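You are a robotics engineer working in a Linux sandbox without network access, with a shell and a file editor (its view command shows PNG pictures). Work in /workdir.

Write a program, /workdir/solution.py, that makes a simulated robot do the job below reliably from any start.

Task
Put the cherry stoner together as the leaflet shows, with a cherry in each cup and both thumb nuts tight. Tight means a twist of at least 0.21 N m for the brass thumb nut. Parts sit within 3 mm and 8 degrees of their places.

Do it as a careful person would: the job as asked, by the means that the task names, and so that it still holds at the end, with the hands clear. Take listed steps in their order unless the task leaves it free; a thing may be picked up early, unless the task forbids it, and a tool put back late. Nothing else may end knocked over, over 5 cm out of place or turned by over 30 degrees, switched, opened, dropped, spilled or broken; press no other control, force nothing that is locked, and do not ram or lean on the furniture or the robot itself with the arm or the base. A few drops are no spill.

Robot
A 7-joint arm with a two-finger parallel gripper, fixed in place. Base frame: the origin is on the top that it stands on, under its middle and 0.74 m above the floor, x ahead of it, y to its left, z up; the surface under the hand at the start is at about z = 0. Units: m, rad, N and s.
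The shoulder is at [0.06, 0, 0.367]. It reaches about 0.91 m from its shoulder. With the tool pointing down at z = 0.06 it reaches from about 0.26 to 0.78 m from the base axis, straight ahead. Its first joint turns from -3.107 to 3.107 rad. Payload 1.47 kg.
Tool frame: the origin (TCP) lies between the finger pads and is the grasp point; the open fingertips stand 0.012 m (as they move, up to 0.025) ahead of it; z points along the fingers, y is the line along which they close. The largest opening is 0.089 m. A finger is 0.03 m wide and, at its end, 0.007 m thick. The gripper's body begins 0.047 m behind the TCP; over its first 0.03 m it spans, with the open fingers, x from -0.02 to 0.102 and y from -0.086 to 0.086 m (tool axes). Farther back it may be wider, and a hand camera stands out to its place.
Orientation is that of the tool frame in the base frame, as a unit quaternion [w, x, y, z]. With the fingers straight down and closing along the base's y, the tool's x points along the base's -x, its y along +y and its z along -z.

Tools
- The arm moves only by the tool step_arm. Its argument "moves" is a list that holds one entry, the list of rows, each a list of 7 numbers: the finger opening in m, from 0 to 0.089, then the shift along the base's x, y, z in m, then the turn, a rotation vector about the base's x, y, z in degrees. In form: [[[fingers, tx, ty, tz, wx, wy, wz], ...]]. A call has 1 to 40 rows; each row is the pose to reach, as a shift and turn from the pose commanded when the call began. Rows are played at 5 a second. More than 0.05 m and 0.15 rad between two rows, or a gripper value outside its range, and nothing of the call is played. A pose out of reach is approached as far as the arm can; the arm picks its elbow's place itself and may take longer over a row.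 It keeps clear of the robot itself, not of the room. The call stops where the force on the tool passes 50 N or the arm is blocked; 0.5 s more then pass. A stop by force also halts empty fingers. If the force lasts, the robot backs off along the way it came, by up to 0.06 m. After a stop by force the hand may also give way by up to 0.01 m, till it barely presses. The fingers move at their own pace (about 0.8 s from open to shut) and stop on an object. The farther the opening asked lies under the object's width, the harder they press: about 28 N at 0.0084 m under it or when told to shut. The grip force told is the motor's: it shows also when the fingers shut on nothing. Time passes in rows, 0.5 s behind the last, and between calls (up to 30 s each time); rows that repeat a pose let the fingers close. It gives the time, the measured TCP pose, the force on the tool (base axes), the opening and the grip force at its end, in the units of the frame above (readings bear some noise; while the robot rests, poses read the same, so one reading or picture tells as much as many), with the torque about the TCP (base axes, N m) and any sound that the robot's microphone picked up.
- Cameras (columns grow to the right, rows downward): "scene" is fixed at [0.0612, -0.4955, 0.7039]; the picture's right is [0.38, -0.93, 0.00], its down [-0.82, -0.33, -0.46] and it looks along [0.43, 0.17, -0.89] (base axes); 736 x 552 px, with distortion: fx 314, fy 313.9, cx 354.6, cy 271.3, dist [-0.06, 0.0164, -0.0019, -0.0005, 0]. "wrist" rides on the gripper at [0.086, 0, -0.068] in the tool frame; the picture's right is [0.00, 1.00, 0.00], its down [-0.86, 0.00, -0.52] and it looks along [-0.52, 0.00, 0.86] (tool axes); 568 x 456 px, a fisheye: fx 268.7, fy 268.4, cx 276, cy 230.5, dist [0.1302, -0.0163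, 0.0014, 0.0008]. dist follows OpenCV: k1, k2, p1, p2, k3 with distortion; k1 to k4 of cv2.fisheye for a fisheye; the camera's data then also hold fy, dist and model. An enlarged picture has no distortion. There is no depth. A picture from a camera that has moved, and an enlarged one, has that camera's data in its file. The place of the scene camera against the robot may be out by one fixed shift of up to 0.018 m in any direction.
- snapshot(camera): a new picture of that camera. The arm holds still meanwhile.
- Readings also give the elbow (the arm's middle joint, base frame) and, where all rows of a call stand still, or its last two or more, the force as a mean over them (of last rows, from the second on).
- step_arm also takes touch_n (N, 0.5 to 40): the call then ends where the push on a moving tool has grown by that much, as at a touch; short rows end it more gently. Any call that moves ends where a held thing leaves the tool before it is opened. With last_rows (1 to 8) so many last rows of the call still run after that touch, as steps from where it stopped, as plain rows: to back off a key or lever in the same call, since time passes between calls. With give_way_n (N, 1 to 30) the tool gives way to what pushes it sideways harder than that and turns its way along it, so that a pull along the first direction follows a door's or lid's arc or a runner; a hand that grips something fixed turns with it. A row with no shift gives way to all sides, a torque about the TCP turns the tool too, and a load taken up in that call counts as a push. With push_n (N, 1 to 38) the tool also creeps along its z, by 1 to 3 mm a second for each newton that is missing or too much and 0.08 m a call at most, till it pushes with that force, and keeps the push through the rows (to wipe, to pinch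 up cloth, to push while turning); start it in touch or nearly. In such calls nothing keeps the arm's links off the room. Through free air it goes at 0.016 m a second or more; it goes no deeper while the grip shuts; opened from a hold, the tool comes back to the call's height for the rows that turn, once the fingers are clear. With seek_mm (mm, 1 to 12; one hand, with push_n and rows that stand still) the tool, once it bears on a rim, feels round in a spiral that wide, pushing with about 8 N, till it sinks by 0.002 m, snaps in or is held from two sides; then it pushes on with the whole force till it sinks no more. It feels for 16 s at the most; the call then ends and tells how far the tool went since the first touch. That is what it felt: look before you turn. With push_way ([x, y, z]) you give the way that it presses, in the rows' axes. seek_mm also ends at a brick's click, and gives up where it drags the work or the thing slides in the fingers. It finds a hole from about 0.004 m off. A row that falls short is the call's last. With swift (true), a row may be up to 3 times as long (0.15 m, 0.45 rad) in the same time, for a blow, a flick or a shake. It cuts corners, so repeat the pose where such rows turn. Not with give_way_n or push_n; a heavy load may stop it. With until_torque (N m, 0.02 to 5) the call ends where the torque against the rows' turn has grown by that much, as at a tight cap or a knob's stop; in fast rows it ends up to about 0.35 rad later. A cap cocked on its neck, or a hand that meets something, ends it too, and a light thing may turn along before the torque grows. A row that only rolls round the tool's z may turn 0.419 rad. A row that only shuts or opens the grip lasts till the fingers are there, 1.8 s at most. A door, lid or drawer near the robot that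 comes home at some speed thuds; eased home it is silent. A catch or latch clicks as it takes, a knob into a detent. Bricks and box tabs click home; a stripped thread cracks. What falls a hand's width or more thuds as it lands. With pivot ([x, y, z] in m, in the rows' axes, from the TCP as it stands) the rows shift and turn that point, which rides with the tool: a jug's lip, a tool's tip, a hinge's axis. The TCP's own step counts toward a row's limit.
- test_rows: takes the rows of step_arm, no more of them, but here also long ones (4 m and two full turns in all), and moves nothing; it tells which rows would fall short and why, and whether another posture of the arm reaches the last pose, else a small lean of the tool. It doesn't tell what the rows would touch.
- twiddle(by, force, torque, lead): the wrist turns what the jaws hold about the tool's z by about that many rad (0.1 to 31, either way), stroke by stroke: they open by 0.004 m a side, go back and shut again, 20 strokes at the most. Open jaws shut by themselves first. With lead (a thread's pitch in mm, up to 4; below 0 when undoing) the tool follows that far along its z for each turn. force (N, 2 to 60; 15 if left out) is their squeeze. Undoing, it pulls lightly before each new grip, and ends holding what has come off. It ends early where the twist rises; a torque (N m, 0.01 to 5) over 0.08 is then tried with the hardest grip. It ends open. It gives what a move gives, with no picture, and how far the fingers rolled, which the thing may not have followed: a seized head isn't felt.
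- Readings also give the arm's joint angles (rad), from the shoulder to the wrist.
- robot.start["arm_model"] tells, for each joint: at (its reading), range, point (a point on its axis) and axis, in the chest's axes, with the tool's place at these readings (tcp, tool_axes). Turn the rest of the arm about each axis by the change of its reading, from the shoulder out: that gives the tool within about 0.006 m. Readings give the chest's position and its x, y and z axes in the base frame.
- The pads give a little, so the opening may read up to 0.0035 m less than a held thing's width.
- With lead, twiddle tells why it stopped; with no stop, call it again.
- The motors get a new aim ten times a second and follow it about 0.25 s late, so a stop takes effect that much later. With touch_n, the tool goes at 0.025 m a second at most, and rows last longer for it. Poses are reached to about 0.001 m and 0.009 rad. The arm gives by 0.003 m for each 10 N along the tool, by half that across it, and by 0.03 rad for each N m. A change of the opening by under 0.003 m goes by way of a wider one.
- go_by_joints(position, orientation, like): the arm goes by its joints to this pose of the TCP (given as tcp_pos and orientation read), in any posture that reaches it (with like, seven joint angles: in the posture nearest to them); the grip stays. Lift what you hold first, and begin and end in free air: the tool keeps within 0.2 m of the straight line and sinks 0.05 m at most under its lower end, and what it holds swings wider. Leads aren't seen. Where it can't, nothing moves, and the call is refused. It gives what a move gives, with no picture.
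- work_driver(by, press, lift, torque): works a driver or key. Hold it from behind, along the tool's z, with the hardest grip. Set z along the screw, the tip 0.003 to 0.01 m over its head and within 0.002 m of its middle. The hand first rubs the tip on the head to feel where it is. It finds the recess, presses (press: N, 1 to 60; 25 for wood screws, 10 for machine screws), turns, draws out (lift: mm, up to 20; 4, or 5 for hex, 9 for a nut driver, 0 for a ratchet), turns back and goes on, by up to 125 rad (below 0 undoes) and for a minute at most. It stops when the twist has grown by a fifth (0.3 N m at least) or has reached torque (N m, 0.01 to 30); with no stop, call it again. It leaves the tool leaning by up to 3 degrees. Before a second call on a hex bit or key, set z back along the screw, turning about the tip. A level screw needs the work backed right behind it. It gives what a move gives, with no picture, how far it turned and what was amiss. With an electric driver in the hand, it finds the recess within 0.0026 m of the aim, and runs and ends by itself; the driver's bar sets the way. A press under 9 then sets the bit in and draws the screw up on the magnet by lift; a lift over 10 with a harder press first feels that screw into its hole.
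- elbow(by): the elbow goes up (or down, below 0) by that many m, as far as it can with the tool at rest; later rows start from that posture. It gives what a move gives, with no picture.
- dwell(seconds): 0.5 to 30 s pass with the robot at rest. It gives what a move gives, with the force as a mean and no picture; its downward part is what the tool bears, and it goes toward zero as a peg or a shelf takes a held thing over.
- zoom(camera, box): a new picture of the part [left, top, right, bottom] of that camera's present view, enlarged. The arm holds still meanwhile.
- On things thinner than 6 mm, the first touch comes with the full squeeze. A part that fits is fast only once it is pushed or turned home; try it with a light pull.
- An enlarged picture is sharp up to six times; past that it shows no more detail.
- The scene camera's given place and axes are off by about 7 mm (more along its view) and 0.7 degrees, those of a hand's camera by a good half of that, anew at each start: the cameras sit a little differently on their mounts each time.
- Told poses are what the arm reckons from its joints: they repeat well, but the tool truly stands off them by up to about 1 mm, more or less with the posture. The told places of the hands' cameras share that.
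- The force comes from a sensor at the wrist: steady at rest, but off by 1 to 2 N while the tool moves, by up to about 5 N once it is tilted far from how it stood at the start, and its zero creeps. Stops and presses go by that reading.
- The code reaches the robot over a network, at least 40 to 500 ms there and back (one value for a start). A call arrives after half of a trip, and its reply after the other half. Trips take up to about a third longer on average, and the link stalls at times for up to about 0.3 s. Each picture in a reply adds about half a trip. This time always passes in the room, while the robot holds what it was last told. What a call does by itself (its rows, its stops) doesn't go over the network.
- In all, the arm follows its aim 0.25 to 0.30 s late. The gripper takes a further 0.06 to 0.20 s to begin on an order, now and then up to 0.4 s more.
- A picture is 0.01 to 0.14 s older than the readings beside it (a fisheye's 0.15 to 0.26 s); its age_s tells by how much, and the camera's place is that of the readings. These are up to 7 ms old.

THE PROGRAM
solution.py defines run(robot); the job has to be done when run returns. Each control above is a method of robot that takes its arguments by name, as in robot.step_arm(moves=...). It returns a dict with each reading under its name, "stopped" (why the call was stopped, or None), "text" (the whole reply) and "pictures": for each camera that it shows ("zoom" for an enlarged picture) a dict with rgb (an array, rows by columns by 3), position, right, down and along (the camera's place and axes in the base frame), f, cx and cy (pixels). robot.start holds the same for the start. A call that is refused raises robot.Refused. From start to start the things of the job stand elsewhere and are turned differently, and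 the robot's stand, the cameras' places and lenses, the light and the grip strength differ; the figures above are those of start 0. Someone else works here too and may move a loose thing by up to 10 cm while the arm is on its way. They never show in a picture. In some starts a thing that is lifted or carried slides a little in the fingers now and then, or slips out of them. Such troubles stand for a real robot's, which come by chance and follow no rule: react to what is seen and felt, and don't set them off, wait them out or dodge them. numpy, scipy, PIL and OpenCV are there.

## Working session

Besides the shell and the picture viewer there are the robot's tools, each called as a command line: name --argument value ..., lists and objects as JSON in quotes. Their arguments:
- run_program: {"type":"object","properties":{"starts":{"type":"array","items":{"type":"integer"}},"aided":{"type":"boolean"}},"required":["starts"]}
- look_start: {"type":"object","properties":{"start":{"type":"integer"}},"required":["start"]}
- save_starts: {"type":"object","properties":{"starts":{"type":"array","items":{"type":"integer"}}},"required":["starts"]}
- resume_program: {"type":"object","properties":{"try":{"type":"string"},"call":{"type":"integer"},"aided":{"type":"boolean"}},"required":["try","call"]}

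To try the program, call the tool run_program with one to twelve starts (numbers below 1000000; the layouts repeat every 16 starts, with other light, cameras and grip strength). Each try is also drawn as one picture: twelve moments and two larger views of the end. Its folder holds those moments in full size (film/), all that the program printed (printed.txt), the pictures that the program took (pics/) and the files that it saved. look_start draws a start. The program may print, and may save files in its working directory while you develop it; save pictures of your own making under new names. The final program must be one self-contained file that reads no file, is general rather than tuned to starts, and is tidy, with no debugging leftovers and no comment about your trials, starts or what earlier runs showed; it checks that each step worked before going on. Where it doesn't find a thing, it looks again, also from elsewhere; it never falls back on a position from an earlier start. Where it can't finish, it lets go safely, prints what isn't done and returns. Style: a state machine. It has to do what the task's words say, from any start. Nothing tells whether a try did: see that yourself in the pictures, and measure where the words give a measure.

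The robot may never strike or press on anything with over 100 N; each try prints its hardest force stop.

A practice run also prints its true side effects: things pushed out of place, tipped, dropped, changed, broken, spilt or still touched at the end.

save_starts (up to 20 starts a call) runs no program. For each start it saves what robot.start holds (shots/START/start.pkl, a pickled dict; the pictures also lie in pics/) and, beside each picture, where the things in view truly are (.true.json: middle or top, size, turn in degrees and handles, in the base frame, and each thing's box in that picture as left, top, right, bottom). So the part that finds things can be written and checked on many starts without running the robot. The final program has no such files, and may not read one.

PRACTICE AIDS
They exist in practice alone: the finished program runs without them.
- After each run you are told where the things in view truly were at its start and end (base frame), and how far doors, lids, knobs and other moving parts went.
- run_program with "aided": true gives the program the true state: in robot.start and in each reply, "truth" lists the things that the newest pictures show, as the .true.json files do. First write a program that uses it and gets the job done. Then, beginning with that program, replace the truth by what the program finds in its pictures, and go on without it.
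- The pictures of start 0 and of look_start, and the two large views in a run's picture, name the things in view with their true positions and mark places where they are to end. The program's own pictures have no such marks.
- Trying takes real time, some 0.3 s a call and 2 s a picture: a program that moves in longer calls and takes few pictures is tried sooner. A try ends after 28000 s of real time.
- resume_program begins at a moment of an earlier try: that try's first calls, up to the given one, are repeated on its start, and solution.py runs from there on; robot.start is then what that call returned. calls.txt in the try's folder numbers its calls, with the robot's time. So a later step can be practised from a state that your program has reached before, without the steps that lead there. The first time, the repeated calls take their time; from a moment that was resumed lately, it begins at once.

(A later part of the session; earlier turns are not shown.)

```bash
cd /workdir && cat src/d_arm.py src/e_scene.py
```

```text
# ---------------------------------------------------------------- the arm

THREAD_PITCH_MM = 1.25
MOST_SECONDS = 3300
FELL_SHORT = "the arm fell short of its path"


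class Setback(Exception):
    """A step did not work out."""


class OutOfTime(Exception):
    """The time for the job is used up."""


def pointing_down(yaw):
    """Tool axes with the fingers straight down and the camera towards yaw."""
    return np.array([[np.cos(yaw), np.sin(yaw), 0], [np.sin(yaw), -np.cos(yaw), 0], [0, 0, -1]])


def tool_at(position, yaw, pitch=0.0):
    """A tool pose; a positive pitch swings the fingers towards the camera's side."""
    return pose(position, pointing_down(yaw)) @ pose(turn=(0, pitch, 0))


def bearing_of(point):
    return float(np.arctan2(point[1] - SHOULDER[1], point[0] - SHOULDER[0]))


def around(radius, bearing, z):
    return np.array([SHOULDER[0] + radius * np.cos(bearing), SHOULDER[1] + radius * np.sin(bearing), z])


def polar(tool):
    """A tool pose as the arm sees it: radius, bearing, height, and the hand's roll and swing at that bearing."""
    bearing = bearing_of(tool[:3, 3])
    axes = flat(0, 0, 0, -bearing)[:3, :3] @ tool[:3, :3]
    swing = turn_between(-UP, axes[:, 2])
    roll = yaw_of(pose(turn=-swing)[:3, :3] @ axes)
    return np.array([np.hypot(*(tool[:3, 3] - SHOULDER)[:2]), bearing, tool[2, 3], roll, *swing[:2]])


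def from_polar(values):
    radius, bearing, z, roll, *swing = values
    axes = flat(0, 0, 0, bearing) @ pose(turn=(*swing, 0))
    return pose(around(radius, bearing, z), axes[:3, :3] @ pointing_down(roll))


def steps_between(a, b, stride, twist):
    return int(max(1, np.ceil(distance(a, b) / stride), np.ceil(angle_between(a, b) / twist)))


def line(a, b, stride=0.04):
    """Poses along the straight line from a (left out) to b."""
    count, turn = steps_between(a, b, stride, 0.13), turn_of(b @ inverse(a))
    return [nudged(a, np.r_[b[:3, 3] - a[:3, 3], turn] * k / count) for k in range(1, count + 1)]


def arc(a, b, stride=0.04):
    """Poses from a (left out) to b that swing round the shoulder and keep the wrist's joints within their range.

    A hand that leans one way at a and another way at b goes through upright.
    """
    start, end = polar(a), polar(b)
    if min(np.hypot(*start[4:]), np.hypot(*end[4:])) > 0.3 and unit(start[4:]) @ unit(end[4:]) < 0.8:
        upright = from_polar((start + end) / 2 * (1, 1, 1, 1, 0, 0))
        return arc(a, upright, stride) + arc(upright, b, stride)
    change = end - start
    length = np.linalg.norm([change[0], change[1] * max(start[0], start[0] + change[0]), change[2]])
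    turn = abs(change[1] + change[3]) + np.hypot(*change[4:]) + abs(change[1]) * np.hypot(*start[4:])
    count = int(max(1, np.ceil(length / stride), np.ceil(turn / 0.13)))
    return [from_polar(start + change * k / count) for k in range(1, count + 1)]


def strain(tool):
    """How awkward a tool pose is for the arm; infinite where it is surely out of reach."""
    axis = tool[:3, 2]
    flange = tool[:3, 3] - 0.247 * axis - SHOULDER
    inward = -unit(flange * (1, 1, 0))
    wrist = flange + 0.076 * unit(np.cross(np.cross(inward, UP), axis))
    stretch, roll = np.linalg.norm(wrist), abs(polar(tool)[3])
    if not 0.1 < stretch < 0.65 or roll > 2.85:
        return np.inf
    forearm = np.arctan2(-wrist @ inward, wrist[2]) + np.arccos(min(1, (stretch + 0.0347 / stretch) / 0.702)) + 0.222
    bent_back = forearm + np.arctan2(-axis @ inward, -axis[2]) - np.pi
    return (30 * max(stretch - 0.6, 0) + 10 * max(0.16 - stretch, 0) + 0.1 * roll + 1.5 * max(roll - 2.1, 0)
            + max(bent_back - 0.4, 0))


class Arm:
    """The robot's controls in terms of tool poses."""

    def __init__(self, robot):
        self.robot, self.camera, self.opening = robot, Camera(robot.start), 0.089
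        self.deadline = robot.start["t"] + MOST_SECONDS
        self.note(robot.start)

    def note(self, reply):
        w, x, y, z = reply["orientation"]
        self.tool = pose(reply["tcp_pos"], Rotation.from_quat([x, y, z, w]).as_matrix())
        self.gap, self.squeeze, self.joints = reply["finger_gap"], reply["gripper_force"], reply["joint angles"]
        self.stopped, self.reply = reply["stopped"], reply
        if reply["t"] > self.deadline:
            self.deadline += 120
            raise OutOfTime

    @property
    def holds(self):
        return self.squeeze > 0.4 and self.gap > 1.2 * MM

    def rows(self, path):
        rows, turn = [], np.zeros(3)
        for goal in path:
            short = turn_of(goal @ inverse(self.tool))
            turn = min((short, short - 2 * np.pi * unit(short)), key=lambda way: np.linalg.norm(way - turn))
            rows.append([float(v) for v in (self.opening, *(goal[:3, 3] - self.tool[:3, 3]), *np.degrees(turn))])
        return [rows]

    def follow(self, path, **options):
        """Plays a path of tool poses; tells whether it was played to its end."""
        path = list(path)
        while path:
            path[:1] = line(self.tool, path[0], 0.048)
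            count = 1
            while count < min(len(path), 40) and angle_between(self.tool, path[count]) < 3:
                count += 1
            self.note(self.robot.step_arm(moves=self.rows(path[:count]), **options))
            if distance(self.tool, path[count - 1]) > 0.025 or angle_between(self.tool, path[count - 1]) > 0.2:
                self.stopped = self.stopped or FELL_SHORT
            if self.stopped:
                return False
            path = path[count:]
        return True

    def travel(self, path):
        if not self.follow(path):
            raise Setback(f"a move was stopped: {self.stopped}")

    def steady_at(self, goal):
        """Goes to a pose close by and takes up the slack of the joints."""
        for _ in range(4):
            if distance(self.tool, goal) < 0.45 * MM and angle_between(self.tool, goal) < 0.006:
                return
            self.travel(line(self.tool, goal, 0.015))

    def feel_to(self, goal, force):
        """Goes straight to a pose, gently and slower at the end; tells whether it got there without a touch."""
        path = [self.tool] + line(self.tool, goal, 4 * MM)
        return self.follow(path[1:-2] + line(path[-3:][0], goal, 2 * MM), touch_n=force)

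    def seek(self, force):
        """Presses down and feels round for the way in."""
        self.note(self.robot.step_arm(moves=self.rows([self.tool] * 3), push_n=force, seek_mm=3.5, push_way=[0, 0, -1]))

    def set_fingers(self, opening):
        self.opening = opening
        self.note(self.robot.step_arm(moves=self.rows([self.tool] * 3)))

    def can_follow(self, path):
        """Asks the robot whether it would reach a path."""
        picks = np.unique(np.linspace(0, len(path) - 1, 40).astype(int))
        try:
            return "would fall short" not in self.robot.test_rows(moves=self.rows([path[k] for k in picks]))["text"]
        except self.robot.Refused:
            return False

    def unwind(self):
        """Goes by the joints to the plain posture: elbow over the arm, fingers down, camera outward. For free air."""
        radius, bearing, z, *_ = polar(self.tool)
        x, y, z_turn, w = Rotation.from_matrix(pointing_down(bearing)).as_quat().tolist()
        for radius in (max(radius, 0.3), 0.42):
            with contextlib.suppress(self.robot.Refused):
                return self.note(self.robot.go_by_joints(position=around(radius, bearing, max(z, 0.3)).tolist(),
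                                                         orientation=[w, x, y, z_turn], like=[float(bearing), 0, 0, 2, 0, 1.1, 0]))

    def straighten(self):
        """Brings a drifted elbow back over the arm; for an empty hand in free air."""
        if max(abs(self.joints[2]), abs(self.joints[4]) / 2) > 0.35:
            _, bearing, _, roll, *_ = polar(self.tool)
            x, y, z, w = Rotation.from_matrix(self.tool[:3, :3]).as_quat().tolist()
            like = [bearing, self.joints[1], 0, self.joints[3], 0, self.joints[5], -float(roll)]
            with contextlib.suppress(self.robot.Refused):
                self.note(self.robot.go_by_joints(position=self.tool[:3, 3].tolist(), orientation=[w, x, y, z], like=list(map(float, like))))

    def picture(self, box):
        self.note(self.robot.dwell(seconds=0.5))
        reply = self.robot.zoom(camera="wrist", box=[int(v) for v in box])
        view = View(reply["pictures"]["zoom"], self.camera, self.tool[:3, 3], self.gap)
        DEBUG.picture(view, reply, self)  #D
        return view

    def picture_of(self, points, margin, halves=(70, 205)):
        """An enlarged picture of the points and of margin around them; halves bounds its half width in pixels."""
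        local = apply(inverse(self.camera.frame(self.tool)), points)
        pixels = np.clip(self.camera.fisheye(local), (40, 0), (520, 340))
        half = np.ptp(pixels, axis=0).max() / 2 + margin * self.camera.lens["f"] / np.linalg.norm(local, axis=1).mean()
        middle, half = (pixels.min(0) + pixels.max(0)) / 2, np.clip(half, *halves)
        return self.picture(np.clip(np.r_[middle - half, middle + half], 0, (568, 456, 568, 456)))

    def close_up(self, points):
        """A picture of what is at or between the fingers."""
        return self.picture_of(points, 0.006, (105, 160))

    def twiddle(self, by, torque):
        """Turns the nut in the fingers; tells whether it stood fast against the torque."""
        self.note(self.robot.twiddle(by=by, force=20, torque=torque, lead=THREAD_PITCH_MM * float(np.sign(by))))
        DEBUG.log('  twiddle', by, torque, self.reply.get('fingers rolled'), (self.stopped or '')[-20:], self.tool[2, 3])  #D
        return "torque" in (self.stopped or "")


# ---------------------------------------------------------------- what is where

PARTS = {"plate": 1, "head": 1, "guard": 1, "cherry": 6, "tub": 1, "nut": 2, "spring": 2}
LEAST_SHARE = {"base": 0.4, "plate": 0.5, "head": 0.55, "tub": 0.5, "guard": 0.58, "cherry": 0.33, "nut": 0.52,
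               "spring": 0.38, "board": 0.72, "dish": 0.55}
SEATED_SHARE = 0.5
REST_HEIGHT = {"cherry": 10 * MM, "nut": 7.5 * MM, "spring": 24.9 * MM}
VOXEL = 8 * MM


def aimed(target, yaw, slant, reach):
    """A tool pose whose camera looks at the target from reach away, slanting towards yaw."""
    tool = tool_at((0, 0, 0), yaw, slant + 0.2)
    eye = target - reach * np.array([np.sin(slant) * np.cos(yaw), np.sin(slant) * np.sin(yaw), -np.cos(slant)])
    return pose(eye - apply(tool, Camera.PLACE)) @ tool


def overlooking(target, reach, sideways):
    """A comfortable tool pose for a look at the target from above."""
    radius = np.hypot(*(target - SHOULDER)[:2])
    slant = np.arcsin(np.clip((radius - np.clip(radius + 0.03, 0.33, 1.0 - reach)) / reach, -0.7, 0.7))
    shift = sideways * np.cross(unit((target - SHOULDER) * (1, 1, 0)), UP)
    return pose(shift) @ aimed(target, bearing_of(target), slant, reach)


def is_lying(thing):
    return thing.kind == "spring" and abs(thing.frame[2, 2]) < 0.7


def is_tipped(thing):
    """Whether the thing leans, as it can only on a neighbour."""
    return thing.kind != "cherry" and 0.15 < abs(thing.frame[2, 2]) < (0.98 if thing.kind in REST_HEIGHT else 0.999)


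def at_rest(thing, others):
    """The frame at which the thing rests level on what lies under its middle."""
    rest, yaw, floor = flat(0, 0, REST_HEIGHT.get(thing.kind, 0)), yaw_of(thing.frame), 0.0
    if is_lying(thing):
        rest, yaw = LYING, np.arctan2(thing.frame[1, 2], thing.frame[0, 2])
    highest = max(13 * MM, thing.position[2] - rest[2, 3] + 7 * MM)
    for other in others:
        spot = apply(inverse(other.frame), thing.position)[:2]
        for low, high in other.shape.boxes:
            top = other.position[2] + high[2]
            if np.all((low[:2] < spot) & (spot < high[:2])) and top < highest:
                floor = max(floor, top)
    return flat(*thing.position[:2], floor, yaw) @ rest


def leaning(thing):
    """Frames at which a thing that seems to rest level may in truth lean on a neighbour."""
    if is_lying(thing):
        return [raised(thing.frame, 5 * MM) @ pose(turn=(0, angle, 0)) for angle in (-0.5, -0.25, 0.25, 0.5)]
    if thing.kind in OUTLINES:
        length, width, _ = thing.shape.bounds[1]
        tips = [(rise, side * rise * way) for rise in (5 * MM, 11 * MM) for side in SIDES
                for way in np.diag([1 / width, 1 / length, 0])[:2]]
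        return [thing.frame @ pose((0, 0, rise), tip) for rise, tip in tips]
    ways = [np.array([np.cos(k * np.pi / 4), np.sin(k * np.pi / 4), 0]) for k in range(8)]
    if thing.kind == "spring":
        top = pose(REST_HEIGHT["spring"] * UP)
        return [pose(thing.position - 2 * MM * UP) @ top @ pose(turn=angle * way) @ inverse(top)
                for angle in (0.3, 0.6) for way in ways]
    return [pose(thing.position + 4 * MM * UP, 0.42 * way) for way in ways if thing.kind == "nut"]


def clearance(thing, others):
    """How far the thing is from the others; below zero if it reaches into one."""
    return min([0.02] + [other.gap_to(thing.cloud) for other in others if other.kind != "stand"])


def spread_of(thing, slack, level):
    """How far a thing's six coordinates may be off; a level thing keeps its height and lean."""
    size = np.linalg.norm(np.ptp(thing.shape.bounds, axis=0)) / 2
    lean = 0 if level or thing.kind == "cherry" else 0.4 * slack / size if thing.kind in OUTLINES else 0.12
    spin = slack / size if thing.kind in OUTLINES or is_lying(thing) else 0
    return np.array([slack, slack, 0 if level else slack, lean, lean, spin])


def best_fit(thing, starts, views, others, slack, level):
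    """Fits the thing from each of the frames; returns the largest share of edges that fit, and its frame."""
    fits = []
    for start in starts:
        trial, likeness = Thing(thing.kind, start), 1.0
        search_edges(trial, views, spread_of(trial, slack, level), others, rounds=6)
        if is_lying(trial):
            trial.frame, striped = on_coils(trial.frame, views, others)
            likeness = ramp(striped, 0.4, 0.75)
        elif thing.kind == "cherry":
            likeness = ramp(redness(trial.position, views), 0.2, 0.5)
        share = fit_edges(trial, views, spread_of(trial, slack, level), others)
        fits.append((share * float(likeness), trial.frame))
    return max(fits, key=lambda fit: fit[0])


def settle(thing, views, others, slack):
    """Fits a thing that lies about slack from its frame, at rest unless it clearly is not; returns the share."""
    share, frame = best_fit(thing, [at_rest(thing, others)], views, others, slack, True)
    level = Thing(thing.kind, frame)
    gap = clearance(level, others)
    if thing.kind in PARTS and (share < 0.85 or gap < -2.5 * MM):
        starts = [thing.frame, frame] + (leaning(level) if gap < 0.012 else [])
        free_share, free = best_fit(thing, starts, views, others, slack, False)
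        differs = is_tipped(Thing(thing.kind, free)) or abs(free[2, 3] - frame[2, 3]) > 4.5 * MM
        sunk = Thing(thing.kind, free).cloud[:, 2].min() < -2.5 * MM
        if differs and not sunk and free_share > share + (0.08 if gap > -2.5 * MM else -0.05):
            share, frame = free_share, free
    thing.frame = frame
    return share


class Scene:
    """The things on the table, as far as the camera has seen them."""

    def __init__(self, arm):
        self.arm, self.base = arm, None
        self.fixed, self.loose, self.placed, self.disproved = [Thing("stand", np.eye(4))], [], [], []
        self.surface, self.clutter = np.zeros((0, 3)), np.zeros((0, 3))

    @property
    def things(self):
        return self.fixed + self.loose + self.placed

    def others(self, thing, within=0.3):
        return [other for other in self.things if other is not thing and distance(other.frame, thing.frame) < within]

    def missing(self, kind):
        return PARTS.get(kind, 1) - sum(thing.kind == kind for thing in self.things)

    def strike(self, thing):
        """Forgets a loose thing that proved not to be where it was seen."""
        self.loose.remove(thing)
        self.disproved.append(thing)

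    def floor_at(self, points):
        """The height of what the camera saw lowest near each point; infinite where it saw nothing."""
        nearby = cKDTree(self.surface[:, :2]).query_ball_point(np.asarray(points)[:, :2], 0.025)
        return np.array([np.percentile(self.surface[near, 2], 20) if len(near) > 6 else np.inf for near in nearby])

    def map_surface(self, pairs):
        """Keeps the small cubes in which the stereo pairs found a surface; low ones over bare table are no clutter."""
        cubes = [np.round(self.surface / VOXEL).astype(int)]
        for pair in pairs:
            points = stereo_points(*pair)
            points = points[(np.abs(points[:, 2] - 0.15) < 0.17) & (np.linalg.norm(points[:, :2], axis=1) < 1.1)]
            keys = np.round(points / VOXEL + 200).astype(int) @ (400 ** 2, 400, 1)
            keys, counts = np.unique(keys, return_counts=True)
            cubes.append(np.transpose(np.unravel_index(keys[counts >= 12], (400,) * 3)) - 200)
        self.surface = np.unique(np.vstack(cubes), axis=0) * VOXEL
        table, above = cKDTree(self.surface[self.surface[:, 2] < 0.012, :2]), self.surface[self.surface[:, 2] > 0.02]
        solid = (above[:, 2] > 0.06) | (table.query_ball_point(above[:, :2], 0.012, return_length=True) < 4)
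        self.clutter = above[cKDTree(above[solid, :2]).query(above[:, :2])[0] < 0.014]

    def tidy_clutter(self):
        """Drops from the clutter what the known things explain, and stray specks."""
        points = self.clutter[np.hypot(*(self.clutter - SHOULDER)[:, :2].T) > 0.13]
        known = np.vstack([thing.cloud for thing in self.things])
        points = points[cKDTree(known * (1, 1, 0.6)).query(points * (1, 1, 0.6))[0] > 0.018]
        if len(points):
            cells = np.round((points - points.min(0)) / VOXEL).astype(int)
            grid = np.zeros(cells.max(0) + 1, bool)
            grid[tuple(cells.T)] = True
            labels = ndimage.label(grid, np.ones((3, 3, 3)))[0][tuple(cells.T)]
            points = points[np.bincount(labels)[labels] >= 25]
        self.clutter = points

    def on_posts(self, thing):
        """Whether a post goes through the thing."""
        holes = {"plate": (POST_X * MM, 0, 0), "head": (POST_X * MM, 0, 0.037), "spring": (0, 0, 0), "nut": (0, 0, 0)}
        if thing.kind not in holes or abs(thing.frame[2, 2]) < 0.9:
            return False
        x, y, z = apply(inverse(self.base.frame) @ thing.frame, holes[thing.kind])
        return np.hypot(abs(x) - POST_X * MM, y) < 5 * MM and z - REST_HEIGHT.get(thing.kind, 0) < (POST_TOP - 2) * MM

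    def fits_in(self, thing):
        """Whether a thing could be there: on a post, or resting on the table or on another thing and inside none."""
        others = self.others(thing)
        gap = min(thing.cloud[:, 2].min() + 4 * MM, clearance(thing, others))
        rests = -3.5 * MM < gap < 9 * MM or self.on_posts(thing)
        return rests and all(distance(other.frame, thing.frame) > 8 * MM for other in others if other.kind != "base")

    def is_open(self, thing):
        """Whether the thing's rough place is neither taken nor under the clutter."""
        foot = thing.position[None] + 2 * MM * UP
        if thing.kind in OUTLINES:
            return self.floor_at(foot)[0] < 0.06 and all(other.gap_to(foot) > 0 for other in self.others(thing))
        return self.floor_at(foot)[0] < (0.022 if distance(thing.frame, self.base.frame) > 0.17 else 0.2)

    def rough_places(self, chart, kind):
        """Where on the chart, or on top of the parts that are in place, a thing of the kind may be, with merits."""
        tops = {part.position[2] + part.shape.boxes[0][1, 2] for part in self.placed if part.shape.boxes}
        charts = [chart] + [Chart(chart.views, self.base.position + top * UP, 0.17) for top in tops if kind in PARTS]
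        doubts = [thing.frame for thing in self.disproved if thing.kind == kind]
        return sorted([(merit - 0.2 * sum(distance(frame, doubt) < 0.02 for doubt in doubts), frame)
                       for chart in charts for merit, frame in candidates(chart, kind)], key=lambda entry: -entry[0])

    def identify(self, chart):
        """Looks on the chart for the missing things."""
        for kind in filter(self.missing, ("dish", "board", *PARTS)):
            found = []
            for merit, frame in self.rough_places(chart, kind):
                thing = Thing(kind, frame)
                if merit < 0.33 or sum(score > merit + 0.75 for score, _ in found) >= self.missing(kind):
                    break
                views = [view for view in chart.views if view.shows(thing.position[None])[0]]
                taken = [other for other in self.things + [other for _, other in found] if other.kind == kind]
                if views and self.is_open(thing) and all(distance(frame, other.frame) > 0.012 for other in taken):
                    views.sort(key=lambda view: unit(thing.position - view.eye)[2])
                    share = settle(thing, views[:6], self.others(thing), (6 if kind in OUTLINES else 3) * MM)
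                    DEBUG.log('  cand', kind, merit, share, thing.position, lean_of(thing.frame), self.fits_in(thing))  #D
                    if share >= LEAST_SHARE[kind] and self.fits_in(thing):
                        found.append((merit + share - 0.3 * is_tipped(thing), thing))
            for _, thing in sorted(found, key=lambda entry: -entry[0]):
                if self.missing(kind) and self.fits_in(thing):
                    (self.loose if kind in PARTS else self.fixed).append(thing)
                    DEBUG.log('found', kind, thing.position, DEBUG.error(thing))  #D
        self.tidy_clutter()

    def survey(self, wide):
        """Takes stereo pairs over the work area and looks for whatever is missing."""
        arm, views, ahead = self.arm, [], bearing_of(self.base.position)
        inner, outer = ((0.45, -0.1, -0.65, -1.2), (-1.15, -0.72, -0.3, 0.07, 0.44))
        if wide:
            inner, outer = (1.1, 0.7, 0.2, -0.4, -0.95, -1.5, -1.9), (-1.5, -0.95, -0.5, -0.1, 0.27, 0.65, 1.0)
        for radius, slant, turns, way in ((0.29, -0.08, inner, 1), (0.64, 0.21, outer, -1)):
            for turn in turns:
                near = 0.1 * (way < 0 and turn < -0.6)
                station = aimed(around(radius - near, ahead + turn, 0), ahead + turn, slant, 0.49)
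                for side in SIDES:
                    self.move_to(station @ pose((0, side * way * 0.025, 0)))
                    views.append(arm.picture((126, 0, 426, 300)))
        if not len(self.surface):
            arm.camera.table_colour = np.median([view.image[::4, ::4].reshape(-1, 3) for view in views], (0, 1))
        self.map_surface(zip(views[::2], views[1::2]))
        self.identify(Chart(views, around(0.22, ahead, 0), 0.66))

    def search_near(self, place):
        """Looks from several sides round a place for the missing things."""
        views, place = [], place * (1, 1, 0)
        for sideways in (-0.11, 0.11):
            for outward in (-0.06, 0.06)[::int(np.sign(sideways))]:
                target = place + outward * unit((place - SHOULDER) * (1, 1, 0))
                self.move_to(overlooking(target, 0.38, sideways))
                views.append(self.arm.picture_of(place[None], 0.19))
        for things in (self.fixed, self.loose):
            things[:] = [thing for thing in things if thing.kind in ("stand", "base")
                         or np.linalg.norm((thing.position - place)[:2]) > 0.15 or self.refit(thing, views)]
        self.identify(Chart(views, place, 0.25))

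    def refit(self, thing, views):
        """Measures a known thing anew; tells whether the pictures show it."""
        trials = [Thing(thing.kind, thing.frame)]
        shares = [settle(trials[0], views, self.others(thing), 2.5 * MM)]
        if thing.kind in OUTLINES and shares[0] < 0.75:
            nearby = candidates(Chart(views, thing.position, 0.17), thing.kind)[:2]
            trials += [Thing(thing.kind, frame) for _, frame in nearby]
            trials += [Thing(thing.kind, thing.frame @ flat(x * 5 * MM, y * 5 * MM)) for x in SIDES for y in SIDES]
            shares += [settle(trial, views, self.others(thing), 3 * MM) - 0.05 for trial in trials[1:]]
        if max(shares) >= LEAST_SHARE[thing.kind]:
            thing.frame = trials[np.argmax(shares)].frame
        DEBUG.log('  fit', thing.kind, np.array(shares).round(2), thing.position, DEBUG.error(thing))  #D
        return max(shares) >= LEAST_SHARE[thing.kind]

    def seating(self, thing, goal, views):
        """Measures a part that should be seated at goal; tells whether the pictures show it, and whether seated."""
        others, starts = self.others(Thing(thing.kind, goal)), [goal, raised(goal, 6 * MM)]
        others = [other for other in others if other is not thing]
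        if thing.kind in OUTLINES:
            starts += leaning(Thing(thing.kind, goal))[:4]
        seated = best_fit(thing, [goal], views, others, MM, True)
        free = best_fit(thing, starts, views, others, 1.5 * MM, False)
        if max(seated[0], free[0]) < 0.68 and thing.kind in OUTLINES:
            starts = [start @ flat(x * 5 * MM, y * 5 * MM) for start in starts for x in SIDES for y in SIDES]
            free = best_fit(thing, [free[1]] + starts, views, others, 3 * MM, False)
        share, frame = free if free[0] > seated[0] + 0.1 else seated
        shift, lean = frame[:3, 3] - goal[:3, 3], np.arccos(min(1, abs(frame[2, 2])))
        aside, rise = np.hypot(*shift[:2]), abs(shift[2])
        if thing.kind in ("cherry", "spring"):
            right = aside < 4 * MM and rise < 6 * MM and (thing.kind == "cherry" or lean < 0.2)
        elif thing.kind in OUTLINES:
            right = aside < 2.6 * MM and rise + lean * thing.shape.bounds[1, 1] < 3.2 * MM and lean < 0.06
        else:
            right = aside < 2.6 * MM and rise < 3.2 * MM and lean < 0.2
        shown = share >= SEATED_SHARE
        thing.frame = frame if shown else goal
        DEBUG.log('  sits', thing.kind, shown and right, 'seated', seated[0], 'free', free[0], (free[1] - goal)[:3, 3] * 1000, np.degrees(lean_of(free[1])), DEBUG.error(thing))  #D
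        return shown, shown and right

    def look_at(self, points):
        """Two close pictures of some points, from either side."""
        views, middle = [], (points.min(0) + points.max(0)) / 2
        stations = [overlooking(middle * (1, 1, 0.6), 0.33, sideways) for sideways in (-0.1, 0.1)]
        for station in sorted(stations, key=lambda station: distance(station, self.arm.tool)):
            self.move_to(station)
            views.append(self.arm.picture_of(points, 0.025))
        return views

    def move_to(self, goal):
        """Takes the empty hand to a free pose."""
        for leg in Room(self).route(self.arm.tool, goal, self.arm.opening):
            self.arm.travel(leg)
```

```bash
cd /workdir && cat src/f_plan.py src/b_view.py src/y_debug.py
```

```text
# ---------------------------------------------------------------- grips and paths

# finger openings (mm): on the way in, as read when holding, asked for to hold, on letting go
FINGERS = {"tub": (24, 2.7, 0, 12), "guard": (24, 2.7, 0, 7.5), "plate": (32, 23, 0, 32), "head": (74, 58, 30, 70),
           "nut": (37, 30, 18, 37), "spring": (23, 15, 9, 22), "cherry": (31, 22, 17.6, 30)}
PAD = 15.5 * MM
TOUCHING = 0.8 * MM
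SQUARE_GRIP = ("nut", "tub", "guard")


def fingers(kind):
    return np.array(FINGERS[kind]) * MM


class Held:
    """A thing in the hand, with its pose in the tool frame and the tracing of its edges."""

    def __init__(self, thing, hold, tracing=None):
        self.thing, self.hold, self.tracing, self.slides = thing, hold, tracing, 0

    @property
    def upright(self):
        """The pose in the tool frame by which the thing is put down; a cherry has no up of its own."""
        return pose(self.hold[:3, 3], (np.pi, 0, 0)) if self.thing.kind == "cherry" else self.hold


def grips(thing):
    """Tool poses that hold the thing, each with a cost."""
    frame, all_round, rolls = thing.frame, np.arange(24) * np.pi / 12, (0,)
    if thing.kind in ("tub", "guard"):
        z, sinks = (30, (16,)) if thing.kind == "tub" else (23, (10,))
        spots = [((x, 42.7 * side, z), (0, np.pi), abs(x) / 20) for x in (-41, -22, 0, 22, 41) for side in SIDES]
        spots += [((62.7 * side, y, z), (np.pi / 2, -np.pi / 2), 0.8 + abs(y) / 20) for y in (-21, 0, 21) for side in SIDES]
        pitches = (0, 12, -12, 24, -24, 36, -36, 48)
    elif thing.kind == "plate":
        spots, sinks, pitches = [((0, 0, 10), (np.pi / 2, -np.pi / 2), 0)], (3,), (0,)
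    elif thing.kind == "head":
        spots, sinks, pitches = [((0, 0, 40), (0, np.pi), 0)], (12, 7), (0, 12, -12, 24, -24)
    elif is_lying(thing):
        along, across = frame[:3, 2], unit(np.cross(UP, frame[:3, 2]))
        frame = pose(thing.position, np.c_[along, across, np.cross(along, across)])
        spots = [((x, 0, 0), (0, np.pi), 0.3 * (x == 0)) for x in (-13, 0, 13)]
        sinks, pitches, rolls = (5.5, 2), (0, 20, -20, 45, 55), (0, 0.22, -0.22)
    else:
        z, sinks = {"spring": (15, (11,)), "nut": (2.5, (7.5, 4.5)), "cherry": (0, (7, 4.5))}[thing.kind]
        up = UP if thing.kind == "cherry" else frame[:3, 2] * np.sign(frame[2, 2])
        heading = np.arctan2(up[1], up[0]) if up[2] < 0.995 else bearing_of(thing.position)
        frame = pose(thing.position, turn_between(UP, up)) @ flat(0, 0, 0, heading)
        spots, pitches = [((0, 0, z), all_round, 0)], (0, 15, -15, 25, -25, 35, -35, 45, 55, 62, 69)
    ahead = tip_ahead(fingers(thing.kind)[1])
    for (spot, yaws, cost), pitch, sink in itertools.product(spots, np.radians(pitches), np.array(sinks) * MM):
        inset = min(PAD, sink / (2 * abs(np.sin(pitch)) + 1e-9))
        depth = (sink - inset * abs(np.sin(pitch))) / np.cos(pitch)
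        for yaw, roll in itertools.product(yaws, rolls):
            tool = tool_at(np.array(spot) * MM, yaw, pitch) @ pose((np.sign(pitch) * (PAD - inset), 0, depth - ahead))
            yield frame @ pose(turn=(roll, 0, 0)) @ tool, cost + 2 * abs(pitch) + 8 * abs(roll) + 150 * (max(sinks) * MM - sink)


def placings(held, frame):
    """(frame, tool pose) pairs that put the held thing at a frame, in every way that its symmetry allows."""
    kind, back = held.thing.kind, inverse(held.upright)
    yaws = (0, np.pi) if kind in OUTLINES else np.arange(24) * np.pi / 12
    frames = [frame @ flat(0, 0, 0, yaw) @ pose(turn=(flip, 0, 0))
              for yaw in yaws for flip in ((0, np.pi) if kind == "spring" else (0,))]
    return [(frame, frame @ back) for frame in frames if (frame @ back)[2, 2] < (-0.3 if kind == "nut" else -0.6)]


def backed(tool, length):
    return tool @ pose((0, 0, -length))


class Room:
    """The obstacles for the hand and what it holds."""

    def __init__(self, scene, held=None, without=()):
        self.scene, self.held = scene, held
        without = [held.thing] if held else without
        self.known = np.vstack([thing.cloud for thing in scene.things if thing not in without])

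    def _near(self, shape, frames, most):
        """The least gap between a shape at these frames and the obstacles; clutter counts as a little larger."""
        corners = np.array([apply(frame, list(itertools.product(*shape.bounds.T))) for frame in frames])
        floor = min(apply(frame, shape.cloud)[:, 2].min() for frame in frames)
        low, high = corners.min((0, 1)) - most, corners.max((0, 1)) + most
        gap = most if floor > 0.5 * MM else floor - 0.5 * MM
        for points, swell in ((self.known, 0), (self.scene.clutter, VOXEL)):
            points = points[np.all((points > low - swell) & (points < high + swell), 1)]
            points = points[points[:, 2] > floor - max(swell, TOUCHING, 0.5 * (most - 0.008))]
            for frame in frames if len(points) else ():
                gap = min(gap, shape.gap_to(apply(inverse(frame), points), most + swell) - swell)
                if gap < -4 * MM:
                    return gap
        return gap

    def hand_gap(self, path, opening, most=0.008):
        return self._near(hand_shape(opening), path, most)

    def load_gap(self, path, most=0.008):
        return self._near(self.held.thing.shape, [tool @ self.held.hold for tool in path], most) if self.held else most

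    def is_clear(self, path, opening):
        """Whether the hand and its load keep a wide berth along the path."""
        lowest = min(apply(tool, hand_shape(opening).cloud)[:, 2].min() for tool in path)
        return lowest > 0.02 and self.hand_gap(path, opening, 0.03) > 0.014 and self.load_gap(path, 0.03) > 0.016

    def route(self, start, goal, opening):
        """Legs between two free poses: up, round the shoulder and down, no higher than is needed."""
        for height in np.arange(min(start[2, 3], goal[2, 3], 0.41), 0.42, 0.015):
            over_start, over_goal = (raised(tool, max(0, height - tool[2, 3])) for tool in (start, goal))
            if self.is_clear([over_start] + arc(over_start, over_goal, 0.015), opening):
                break
        stride = 0.025 if self.held else 0.04
        legs = [(line, start, over_start), (arc, over_start, over_goal), (line, over_goal, goal)]
        return [way(a, b, stride) for way, a, b in legs if not np.allclose(a, b)]

    def low_route(self, start, goal, opening):
        """A route that rises only where it has to, so that a load that slips has not far to fall."""
        corners, here = [start], start
        while here[2, 3] < 0.3:
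            level = [here] + arc(here, raised(goal, here[2, 3] - goal[2, 3]), 0.015)
            free = list(itertools.takewhile(lambda tool: self.is_clear([tool], opening), level))
            if len(free) > 4:
                corners += [here, free[-1]]
                here = free[-1]
            if len(free) == len(level):
                break
            here = raised(here, 0.012)
        legs = [arc(a, b, 0.025) for a, b in zip(corners, corners[1:]) if not np.allclose(a, b)]
        return legs + self.route(corners[-1], goal, opening)

    def ways_out(self, tool, opening):
        """Paths, the best first, that take the hand and its load clear of what stands round them."""
        sideways = [reach * np.array([np.cos(k * np.pi / 6), np.sin(k * np.pi / 6), 0])
                    for reach in (0.025, 0.05, 0.08) for k in range(12)]
        ways = [[raised(tool, 0.05)], [backed(tool, 0.07)]][::-1 if polar(tool)[0] < 0.22 else 1]
        ways += [[raised(tool, 0.003), *(pose(shift) @ raised(tool, z) for z in (0.003, 0.05))] for shift in sideways]
        least = [min(gap, 2 * MM) - 1.2 * MM for gap in (self.hand_gap([tool], opening), self.load_gap([tool]))]
        for way in ways:
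            path = [step for a, b in zip([tool] + way, way) for step in line(a, b, 5 * MM)]
            onward = path + line(way[-1], raised(way[-1], 0.04), 0.01)
            if self.hand_gap(onward, opening) >= least[0] and self.load_gap(onward) >= least[1]:
                yield path

    def approach_cost(self, tool, opening, back=None):
        """The cost of coming to a pose, along the fingers or straight down, from the free space above."""
        start = backed(tool, back) if back else tool
        gap = self.hand_gap([tool], opening)
        if gap > TOUCHING:
            gap = min(gap, self.hand_gap(line(tool, start, 0.02) + line(start, raised(start, 0.1), 0.025), opening))
        return np.inf if gap <= TOUCHING else ((0.008 - gap) / 0.005) ** 2

    def ranked(self, options, cost_of, most):
        """The cheapest few of (least cost, option) pairs, as (cost, option); dearer ones are not worked out."""
        best = []
        for least, option in sorted((entry for entry in options if np.isfinite(entry[0])), key=lambda entry: entry[0]):
            if len(best) >= most and least >= best[most - 1][0]:
                break
            cost = least + cost_of(option)
            if np.isfinite(cost):
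                best = sorted(best + [(cost, option)], key=lambda entry: entry[0])
        return best[:most]

    def best_placings(self, held, frames, most):
        """The best frames, among these and their symmetric twins, for putting the held thing down, with their costs."""
        opening, back = fingers(held.thing.kind)[3], inverse(held.upright)
        options = [(strain(tool) + 2 * (1 + tool[2, 2]), twin) for frame in frames for twin, tool in placings(held, frame)]
        return self.ranked(options, lambda twin: self.approach_cost(twin @ back, opening), most)

    def best_grips(self, thing, goals=(), most=12):
        """The best tool poses for picking the thing up; with goals, only those that can also put it at one of them."""
        known = {}

        def onward(tool):
            hold = inverse(tool) @ thing.frame
            if not goals or thing.kind == "cherry":
                return 0
            if is_tipped(thing) or (thing.kind in SQUARE_GRIP and hold[2, 2] > -0.997):
                return np.inf
            key = (*np.round(np.r_[hold[:3, 3] * 100, hold[:3, 2]], 2), thing.kind in OUTLINES and round(hold[0, 0]))
            if key not in known:
                known[key] = min([cost for cost, _ in self.best_placings(Held(thing, hold), goals, 1)] + [np.inf])
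            return known[key]

        def cost_of(tool):
            cost = onward(tool)
            if cost == np.inf or self.hand_gap([tool], fingers(thing.kind)[1]) <= TOUCHING:
                return np.inf
            cost += 4 * sum(distance(tool, old) < 0.012 and angle_between(tool, old) < 0.4 for old in thing.failed_grips)
            return cost + self.approach_cost(tool, fingers(thing.kind)[0], 0.06)

        options = [(cost + strain(tool), tool) for tool, cost in grips(thing)]
        return [tool for _, tool in self.ranked(options, cost_of, most)]

    def free_spots(self, thing):
        """Frames, the best first, at which the thing can rest on open table away from the base."""
        scene, ahead = self.scene, bearing_of(self.scene.base.position)
        obstacles, clutter = cKDTree(np.vstack([self.known, scene.clutter])[:, :2]), cKDTree(scene.clutter[:, :2])
        rest = LYING if is_lying(thing) else flat(0, 0, REST_HEIGHT.get(thing.kind, 0))
        low, high = np.sort(apply(rest, thing.shape.bounds), 0)
        footprint = np.array([(x, y, 0) for x in np.linspace(low[0], high[0], 7) for y in np.linspace(low[1], high[1], 3)])
        options = []
        for radius, turn, yaw in itertools.product(np.arange(0.3, 0.63, 0.03), np.arange(-1.4, 1.3, 0.06), (0, np.pi / 2)):
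            frame = flat(*around(radius, ahead + turn, 0), yaw_of(scene.base.frame) + yaw)
            room = obstacles.query(apply(frame, footprint)[:, :2], distance_upper_bound=0.1)[0].min()
            if room > 0.025:
                cramped = 8 * max(0.1 - room, 0) + 4 * max(0.25 - clutter.query(frame[:2, 3])[0], 0)
                options.append((distance(frame, thing.frame) + cramped, frame))
        for _, frame in sorted(options, key=lambda entry: entry[0]):
            surround = apply(frame, footprint + 0.045 * np.sign(footprint.round(3)))
            if scene.base.gap_to(surround) > 0.01 and np.all(scene.floor_at(surround) < 0.03):
                yield frame @ rest


# ---------------------------------------------------------------- pictures and edge fitting

def picture_axes(picture):
    return np.transpose([picture["right"], picture["down"], picture["along"]])


def sample(image, pixels):
    """The image's values at an array of (column, row) pairs; zero outside."""
    spots = np.asarray(pixels, np.float32).reshape(-1, 2)
    grid = np.concatenate([spots, np.zeros((-len(spots) % 1024, 2), np.float32)]).reshape(-1, 1024, 2)
    values = cv2.remap(image, grid, None, cv2.INTER_LINEAR).reshape(-1, *image.shape[2:])
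    return values[:len(spots)].reshape(np.shape(pixels)[:-1] + image.shape[2:])


class Camera:
    """The hand camera: its mount on the tool, its lens, and the error of the mount that calibration finds."""

    PLACE = (0.086, 0.0, -0.068)
    ERROR_SPREAD = np.array([4, 4, 5, 8, 8, 8]) * MM

    def __init__(self, start):
        self.lens = start["pictures"]["wrist"]
        self.mount = pose(self.PLACE, np.array(start["arm_model"]["tool_axes"]) @ picture_axes(self.lens))
        self.error = np.zeros(6)
        self.table_colour = np.zeros(3)

    def frame(self, tool):
        return tool @ self.mount @ pose(self.error[:3], self.error[3:])

    def fisheye(self, points):
        """Pixels in the full picture of points in the camera's frame."""
        radius = np.hypot(points[:, 0], points[:, 1]) + 1e-12
        angle = np.arctan2(radius, points[:, 2])
        bent = angle * (1 + sum(k * angle ** (2 * i + 2) for i, k in enumerate(self.lens["dist"])))
        return (bent / radius)[:, None] * points[:, :2] * self.lens["f"] + (self.lens["cx"], self.lens["cy"])


class View:
    """One enlarged picture of the hand camera."""

    def __init__(self, picture, camera, tcp, opening):
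        self.camera, self.hand = camera, hand_shape(opening, camera=False)
        self.tool = pose(tcp, picture_axes(picture) @ camera.mount[:3, :3].T)
        self.f, self.middle = picture["f"], np.array([picture["cx"], picture["cy"]])
        self.rgb = picture["rgb"]  #D
        self.image = np.log(cv2.GaussianBlur(np.float32(picture["rgb"]), (0, 0), 0.9) + 8)
        self.size = np.array(self.image.shape[1::-1])
        self._fields = {}
        self.refresh()

    def refresh(self):
        """Takes over the camera's newest calibration."""
        self.frame = self.camera.frame(self.tool)
        self.eye = self.frame[:3, 3]

    def project(self, points):
        local = (points - self.eye) @ self.frame[:3, :3]
        return local[..., :2] / np.maximum(local[..., 2:], 1e-4) * self.f + self.middle

    def rays(self, pixels):
        return np.c_[(pixels - self.middle) / self.f, np.ones(len(pixels))] @ self.frame[:3, :3].T

    def homography(self, plane):
        """Takes (u, v, 1) to pixels, for the plane whose points are plane @ (u, v, 1)."""
        lens = np.array([[self.f, 0, self.middle[0]], [0, self.f, self.middle[1]], [0, 0, 1]])
        return lens @ self.frame[:3, :3].T @ (plane - np.outer(self.eye, (0, 0, 1)))

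    def span(self, length, z):
        """About how many pixels a length at height z covers; odd."""
        return int(length * self.f / max(self.eye[2] - z, 0.05) / 2) * 2 + 1

    def weight(self):
        """For each pixel, how steeply it looks down; zero where the hand is in the way."""
        pixels = (np.stack(np.meshgrid(np.arange(71), np.arange(71)), -1).reshape(-1, 2) + 0.5) * self.size / 71
        rays, back = unit(self.rays(pixels)), inverse(self.tool)
        clear = ~self.hand.hides(apply(back, self.eye), apply(back, self.eye + 0.3 * rays), 3 * MM)
        weight = np.float32(clear * np.maximum(-rays[:, 2], 0) ** 6).reshape(71, 71)
        return cv2.resize(weight, tuple(self.size))

    def shows(self, points, others=(), border=3):
        """Which points lie in the picture and are hidden neither by the hand nor by the other things."""
        pixels, back = self.project(points), inverse(self.tool)
        shown = np.all((pixels > border) & (pixels < self.size - 1 - border), 1)
        shown[shown] = ~self.hand.hides(apply(back, self.eye), apply(back, points[shown]), MM)
        for other in others:
            shown[shown] = ~other.hides(self.eye, points[shown], 0.5 * MM)
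        return shown

    def outline(self, thing, others=()):
        """The thing's visible edge samples (own frame), with their unit normals in the picture."""
        points, tangents = thing.shape.outline(apply(inverse(thing.frame), self.eye))
        shown = self.shows(apply(thing.frame, points), others)
        points, tangents = points[shown], tangents[shown]
        along = unit(self.project(apply(thing.frame, points + 1e-4 * tangents)) - self.project(apply(thing.frame, points)))
        return points, along[:, ::-1] * (-1, 1)

    def edge_field(self, blur):
        """Edge strength, saturated, as the cosine and sine of twice the edge's direction."""
        if blur not in self._fields:
            dx, dy = (cv2.Sobel(self.image, cv2.CV_32F, *order, scale=1 / 8) for order in ((1, 0), (0, 1)))
            field = np.dstack([np.sum(dx * dx - dy * dy, 2), np.sum(2 * dx * dy, 2)])
            field /= np.sum(dx * dx + dy * dy, 2, keepdims=True) + 0.06 ** 2
            self._fields[blur] = cv2.GaussianBlur(field, (0, 0), blur)
        return self._fields[blur]

    def nearest_edges(self, pixels, normals, reach):
        """Along each normal, the offset of the likeliest edge within reach pixels, and its weight."""
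        steps = np.arange(-reach - 1.5, reach + 1.6, 0.5)
        line = pixels[:, None] + steps[:, None] * normals[:, None]
        sideways = (normals[:, ::-1] * (1, -1))[:, None]
        profile = sum(sample(self.image, line + k * sideways) for k in (-1.5, 0, 1.5)) / 3
        slope = np.linalg.norm(profile[:, 2:] - profile[:, :-2], axis=2)
        before, peak, after, steps = slope[:, :-2], slope[:, 1:-1], slope[:, 2:], steps[2:-2]
        inside = np.all((line > 0) & (line < self.size - 1), 2)
        usable = (peak >= after) & (peak > before) & inside[:, :-4] & inside[:, 4:]
        merit = np.sqrt(peak) * usable * np.exp(-(steps / reach) ** 2)
        best = np.arange(len(pixels)), merit.argmax(1)
        bend = np.minimum(before[best] - 2 * peak[best] + after[best], -1e-6)
        offset = steps[best[1]] + np.clip(0.25 * (before[best] - after[best]) / bend, -0.25, 0.25)
        return offset, np.clip((peak[best] - 0.015) / 0.06, 0, 1) * usable[best]


def nudged(frame, change, axes=np.eye(3)):
    """The frame shifted and turned about its own origin by six numbers that are given in axes."""
    return pose(frame[:3, 3] + axes @ change[:3], Rotation.from_rotvec(axes @ change[3:]).as_matrix() @ frame[:3, :3])


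def search_edges(thing, views, spread, others=(), axes=np.eye(3), rounds=5, count=240):
    """Moves the thing to where its outline meets most edges, by a random search that narrows round by round."""
    random, spread = np.random.default_rng(0), np.array(spread, float)
    size = np.linalg.norm(thing.shape.bounds[1] - thing.shape.bounds[0]) / 2
    for _ in range(rounds):
        changes = random.normal(size=(count, 6)) * spread
        changes[0] = 0
        turns = Rotation.from_rotvec(changes[:, 3:] @ axes.T).as_matrix() @ thing.frame[:3, :3]
        merit = np.zeros(count)
        for view in views:
            points, normals = view.outline(thing, others)
            if len(points):
                moved = points @ turns.transpose(0, 2, 1) + (thing.position + changes[:, :3] @ axes.T)[:, None]
                scatter = max(spread[:3].max(), spread[3:].max() * size / 2)
                blur = int(np.clip(0.3 * scatter * view.f / np.linalg.norm(view.eye - thing.position), 1, 12))
                doubled = np.c_[normals[:, 0] ** 2 - normals[:, 1] ** 2, 2 * normals[:, 0] * normals[:, 1]]
                merit += np.sum(sample(view.edge_field(blur), view.project(moved)) * doubled, (1, 2))
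        thing.frame = nudged(thing.frame, changes[merit.argmax()], axes)
        spread *= 0.6


def fit_edges(thing, views, spread, others=(), axes=np.eye(3), reaches=(5, 3, 2, 2), calibrate=False):
    """Refines the thing's pose, and if asked the camera's errors, on its edges; returns the share that fits."""
    camera, moved, share = views[0].camera, np.zeros(6), 0.0
    stiffness = 1 / np.maximum(np.r_[spread, camera.ERROR_SPREAD], 1e-6) ** 2
    free = 12 if calibrate else 6
    for reach in reaches:
        rows, offsets, weights = [], [], []
        for view in views:
            points, normals = view.outline(thing, others)
            if not len(points):
                continue
            points = apply(thing.frame, points)
            pixels, turn = view.project(points), view.frame[:3, :3]
            offset, weight = view.nearest_edges(pixels, normals, reach)
            depth = (points - view.eye) @ turn[:, 2]
            pull = np.c_[normals * view.f, -np.sum(normals * (pixels - view.middle), 1)] / depth[:, None] @ turn.T
            rows.append(np.c_[pull @ axes, np.cross(points - thing.position, pull) @ axes, -pull @ turn,
                              -np.cross(points - view.eye, pull) @ turn])
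            offsets.append(offset)
            weights.append(weight)
        if sum(map(len, rows)) < 8:
            return 0.0
        rows, offsets, weights = np.vstack(rows)[:, :free], np.concatenate(offsets), np.concatenate(weights)
        held, step = np.r_[moved, camera.error][:free], np.zeros(free)
        for width in (reach, reach / 2, reach / 3, reach / 3):
            trust = 0.3 * weights / (1 + ((offsets - rows @ step) / width) ** 2) ** 2
            step = np.linalg.solve(rows.T * trust @ rows + np.diag(stiffness[:free]),
                                   rows.T @ (trust * offsets) - stiffness[:free] * held)
        share = float(weights @ (np.abs(offsets - rows @ step) < 0.6 * reach)) / max(len(rows), 14 * len(views))
        thing.frame, moved = nudged(thing.frame, step[:6], axes), moved + step[:6]
        if calibrate:
            camera.error = camera.error + step[6:]
            for view in views:
                view.refresh()
    return share


class Tracing:
    """The edges of a held thing just as one picture shows them; it stands in for the shape in later pictures."""

    def __init__(self, thing, view):
        points, normals = view.outline(thing)
        points, back = apply(thing.frame, points), inverse(thing.frame)
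        pixels, ranges = view.project(points), np.linalg.norm(points - view.eye, axis=1, keepdims=True)
        offsets, weights = view.nearest_edges(pixels, normals, 4)
        points = view.eye + unit(view.rays(pixels + offsets[:, None] * normals)) * ranges
        tangents = (normals[:, ::-1] * (1, -1)) @ (back @ view.frame)[:3, :2].T
        self.edges, self.bounds = (apply(back, points)[weights > 0.6], tangents[weights > 0.6]), thing.shape.bounds

    def outline(self, _eye):
        return self.edges
class Debug:  #D
    def __init__(self): self.n, self.truth, self.t, self.file = 0, {}, 0, None  #D
    def picture(self, view, reply, arm):  #D
        view.n = self.n; self.n += 1; self.t = arm.reply['t']  #D
        os.makedirs('views', exist_ok=True)  #D
        p = {k: v for k, v in reply['pictures']['zoom'].items() if k != 'rgb'}  #D
        pickle.dump(dict(p=p, tcp=view.tool[:3, 3], gap=arm.gap, truth=reply.get('truth'), t=self.t, error=arm.camera.error, colour=arm.camera.table_colour, joints=arm.joints), open(f'views/{view.n:03d}.pkl', 'wb'))  #D
        self.last_truth = reply.get('truth') or []  #D
    def log(self, *a):  #D
        self.file = self.file or open('log.txt', 'w')  #D
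        print(f'[{self.t:.0f}s v{self.n - 1}]', *[np.round(x, 4).tolist() if isinstance(x, (np.ndarray, float)) else x for x in a], file=self.file, flush=True)  #D
    def begin(self, robot):  #D
        self.robot = robot = Traced(robot)  #D
        if 'arm_model' in robot.start: pickle.dump(dict(robot.start), open('start.pkl', 'wb')); return robot  #D
        import base64, io, zlib  #D
        u = pickle.Unpickler(io.BytesIO(zlib.decompress(base64.b64decode(RESUME))))  #D
        u.persistent_load = lambda k: robot if k == 'robot' else SHAPES[k[6:]] if k.startswith('shape ') else globals()[k]  #D
        job, name, robot.n = u.load()  #D
        job.find_base = getattr(job, name); job.run()  #D
    def state(self, job, state):  #D
        self.log('>', state.__name__, job.thing and job.thing.kind, job.slot is not None, 'call', self.robot.n)  #D
        os.makedirs('states', exist_ok=True); job.__dict__.pop('find_base', None)  #D
        job.arm.camera.lens = {k: v for k, v in job.arm.camera.lens.items() if k != 'rgb'}  #D
        job.arm.reply = {k: v for k, v in job.arm.reply.items() if k not in ('pictures', 'truth')}  #D
        if state.__name__ in ('plan', 'grasp', 'release', 'lift'): return  #D
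        ids = {id(self.robot): 'robot', **{id(v): 'shape ' + k for k, v in SHAPES.items()}, **{id(v): k for k, v in globals().items() if isinstance(v, type) and v.__module__ == __name__}}  #D
        with open(f'states/{self.robot.n:04d}_{state.__name__}.pkl', 'wb') as f:  #D
            p = pickle.Pickler(f); p.persistent_id = lambda o: ids.get(id(o)); p.dump((job, state.__name__, self.robot.n))  #D
class Traced:  #D
    def __init__(self, robot): self.r, self.n, self.f, self.start, self.Refused = robot, 0, open('trace.txt', 'w'), robot.start, robot.Refused  #D
    def __getattr__(self, name):  #D
        def call(**k):  #D
            self.n += 1; m = k.get('moves', [[]])[0]  #D
            head = f"{self.n} {name} {len(m) or ''} {np.round(np.array(m[-1]) * ([1e3] * 4 + [1] * 3), 1).tolist() if m else ''} { {a: b for a, b in k.items() if a != 'moves'} or ''}"  #D
            try: r = getattr(self.r, name)(**k)  #D
            except self.Refused as e: print(head, 'REFUSED', e, file=self.f, flush=True); raise  #D
            if 'tcp_pos' in r: DEBUG.t = r['t']; head += f" -> {r['t']:.0f}s {np.round(np.array(r['tcp_pos']) * 1e3, 1).tolist()} F{r['force']} T{r['torque']} gap {r['finger_gap'] * 1e3:.1f} {r['gripper_force']}N {r.get('stopped') or ''} {r.get('sound') or r.get('sounds') or ''}"  #D
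            extra = [l for l in r.get('text', '').splitlines() if any(w in l for w in ('sound', 'heard', 'fall short', 'fell short'))]  #D
            print(head.replace(', ', ','), *extra[:2], file=self.f, flush=True); return r  #D
        return call  #D
DEBUG = Debug()  #D
NAMES = {'white stone tub': 'tub', 'white cup plate': 'plate', 'ripe cherry': 'cherry', 'clear splash guard': 'guard', 'red punch head': 'head', 'coil spring': 'spring', 'brass thumb nut': 'nut', 'shallow cherry dish': 'dish', 'peg board': 'board'}  #D
def _error(thing):  #D
    c = apply(thing.frame, thing.shape.bounds.mean(0) * (0, 0, 1)) + (thing.kind == 'head') * thing.frame[:3, 2] * 0.001  #D
    T = [t for t in getattr(DEBUG, 'last_truth', []) if NAMES.get(t['name']) == thing.kind]  #D
    if not T: return ''  #D
    t = min(T, key=lambda t: np.linalg.norm(t['centre'] - c))  #D
    return f"ERR{np.round((c - t['centre']) * 1e3, 1).tolist()} lean {np.degrees(lean_of(thing.frame)):.1f}/{t.get('tilt')}" + (f" yaw {(np.degrees(yaw_of(thing.frame)) - t['yaw'] + 90) % 180 - 90:.1f}" if thing.kind in OUTLINES else '')  #D
DEBUG.error = _error  #D
```

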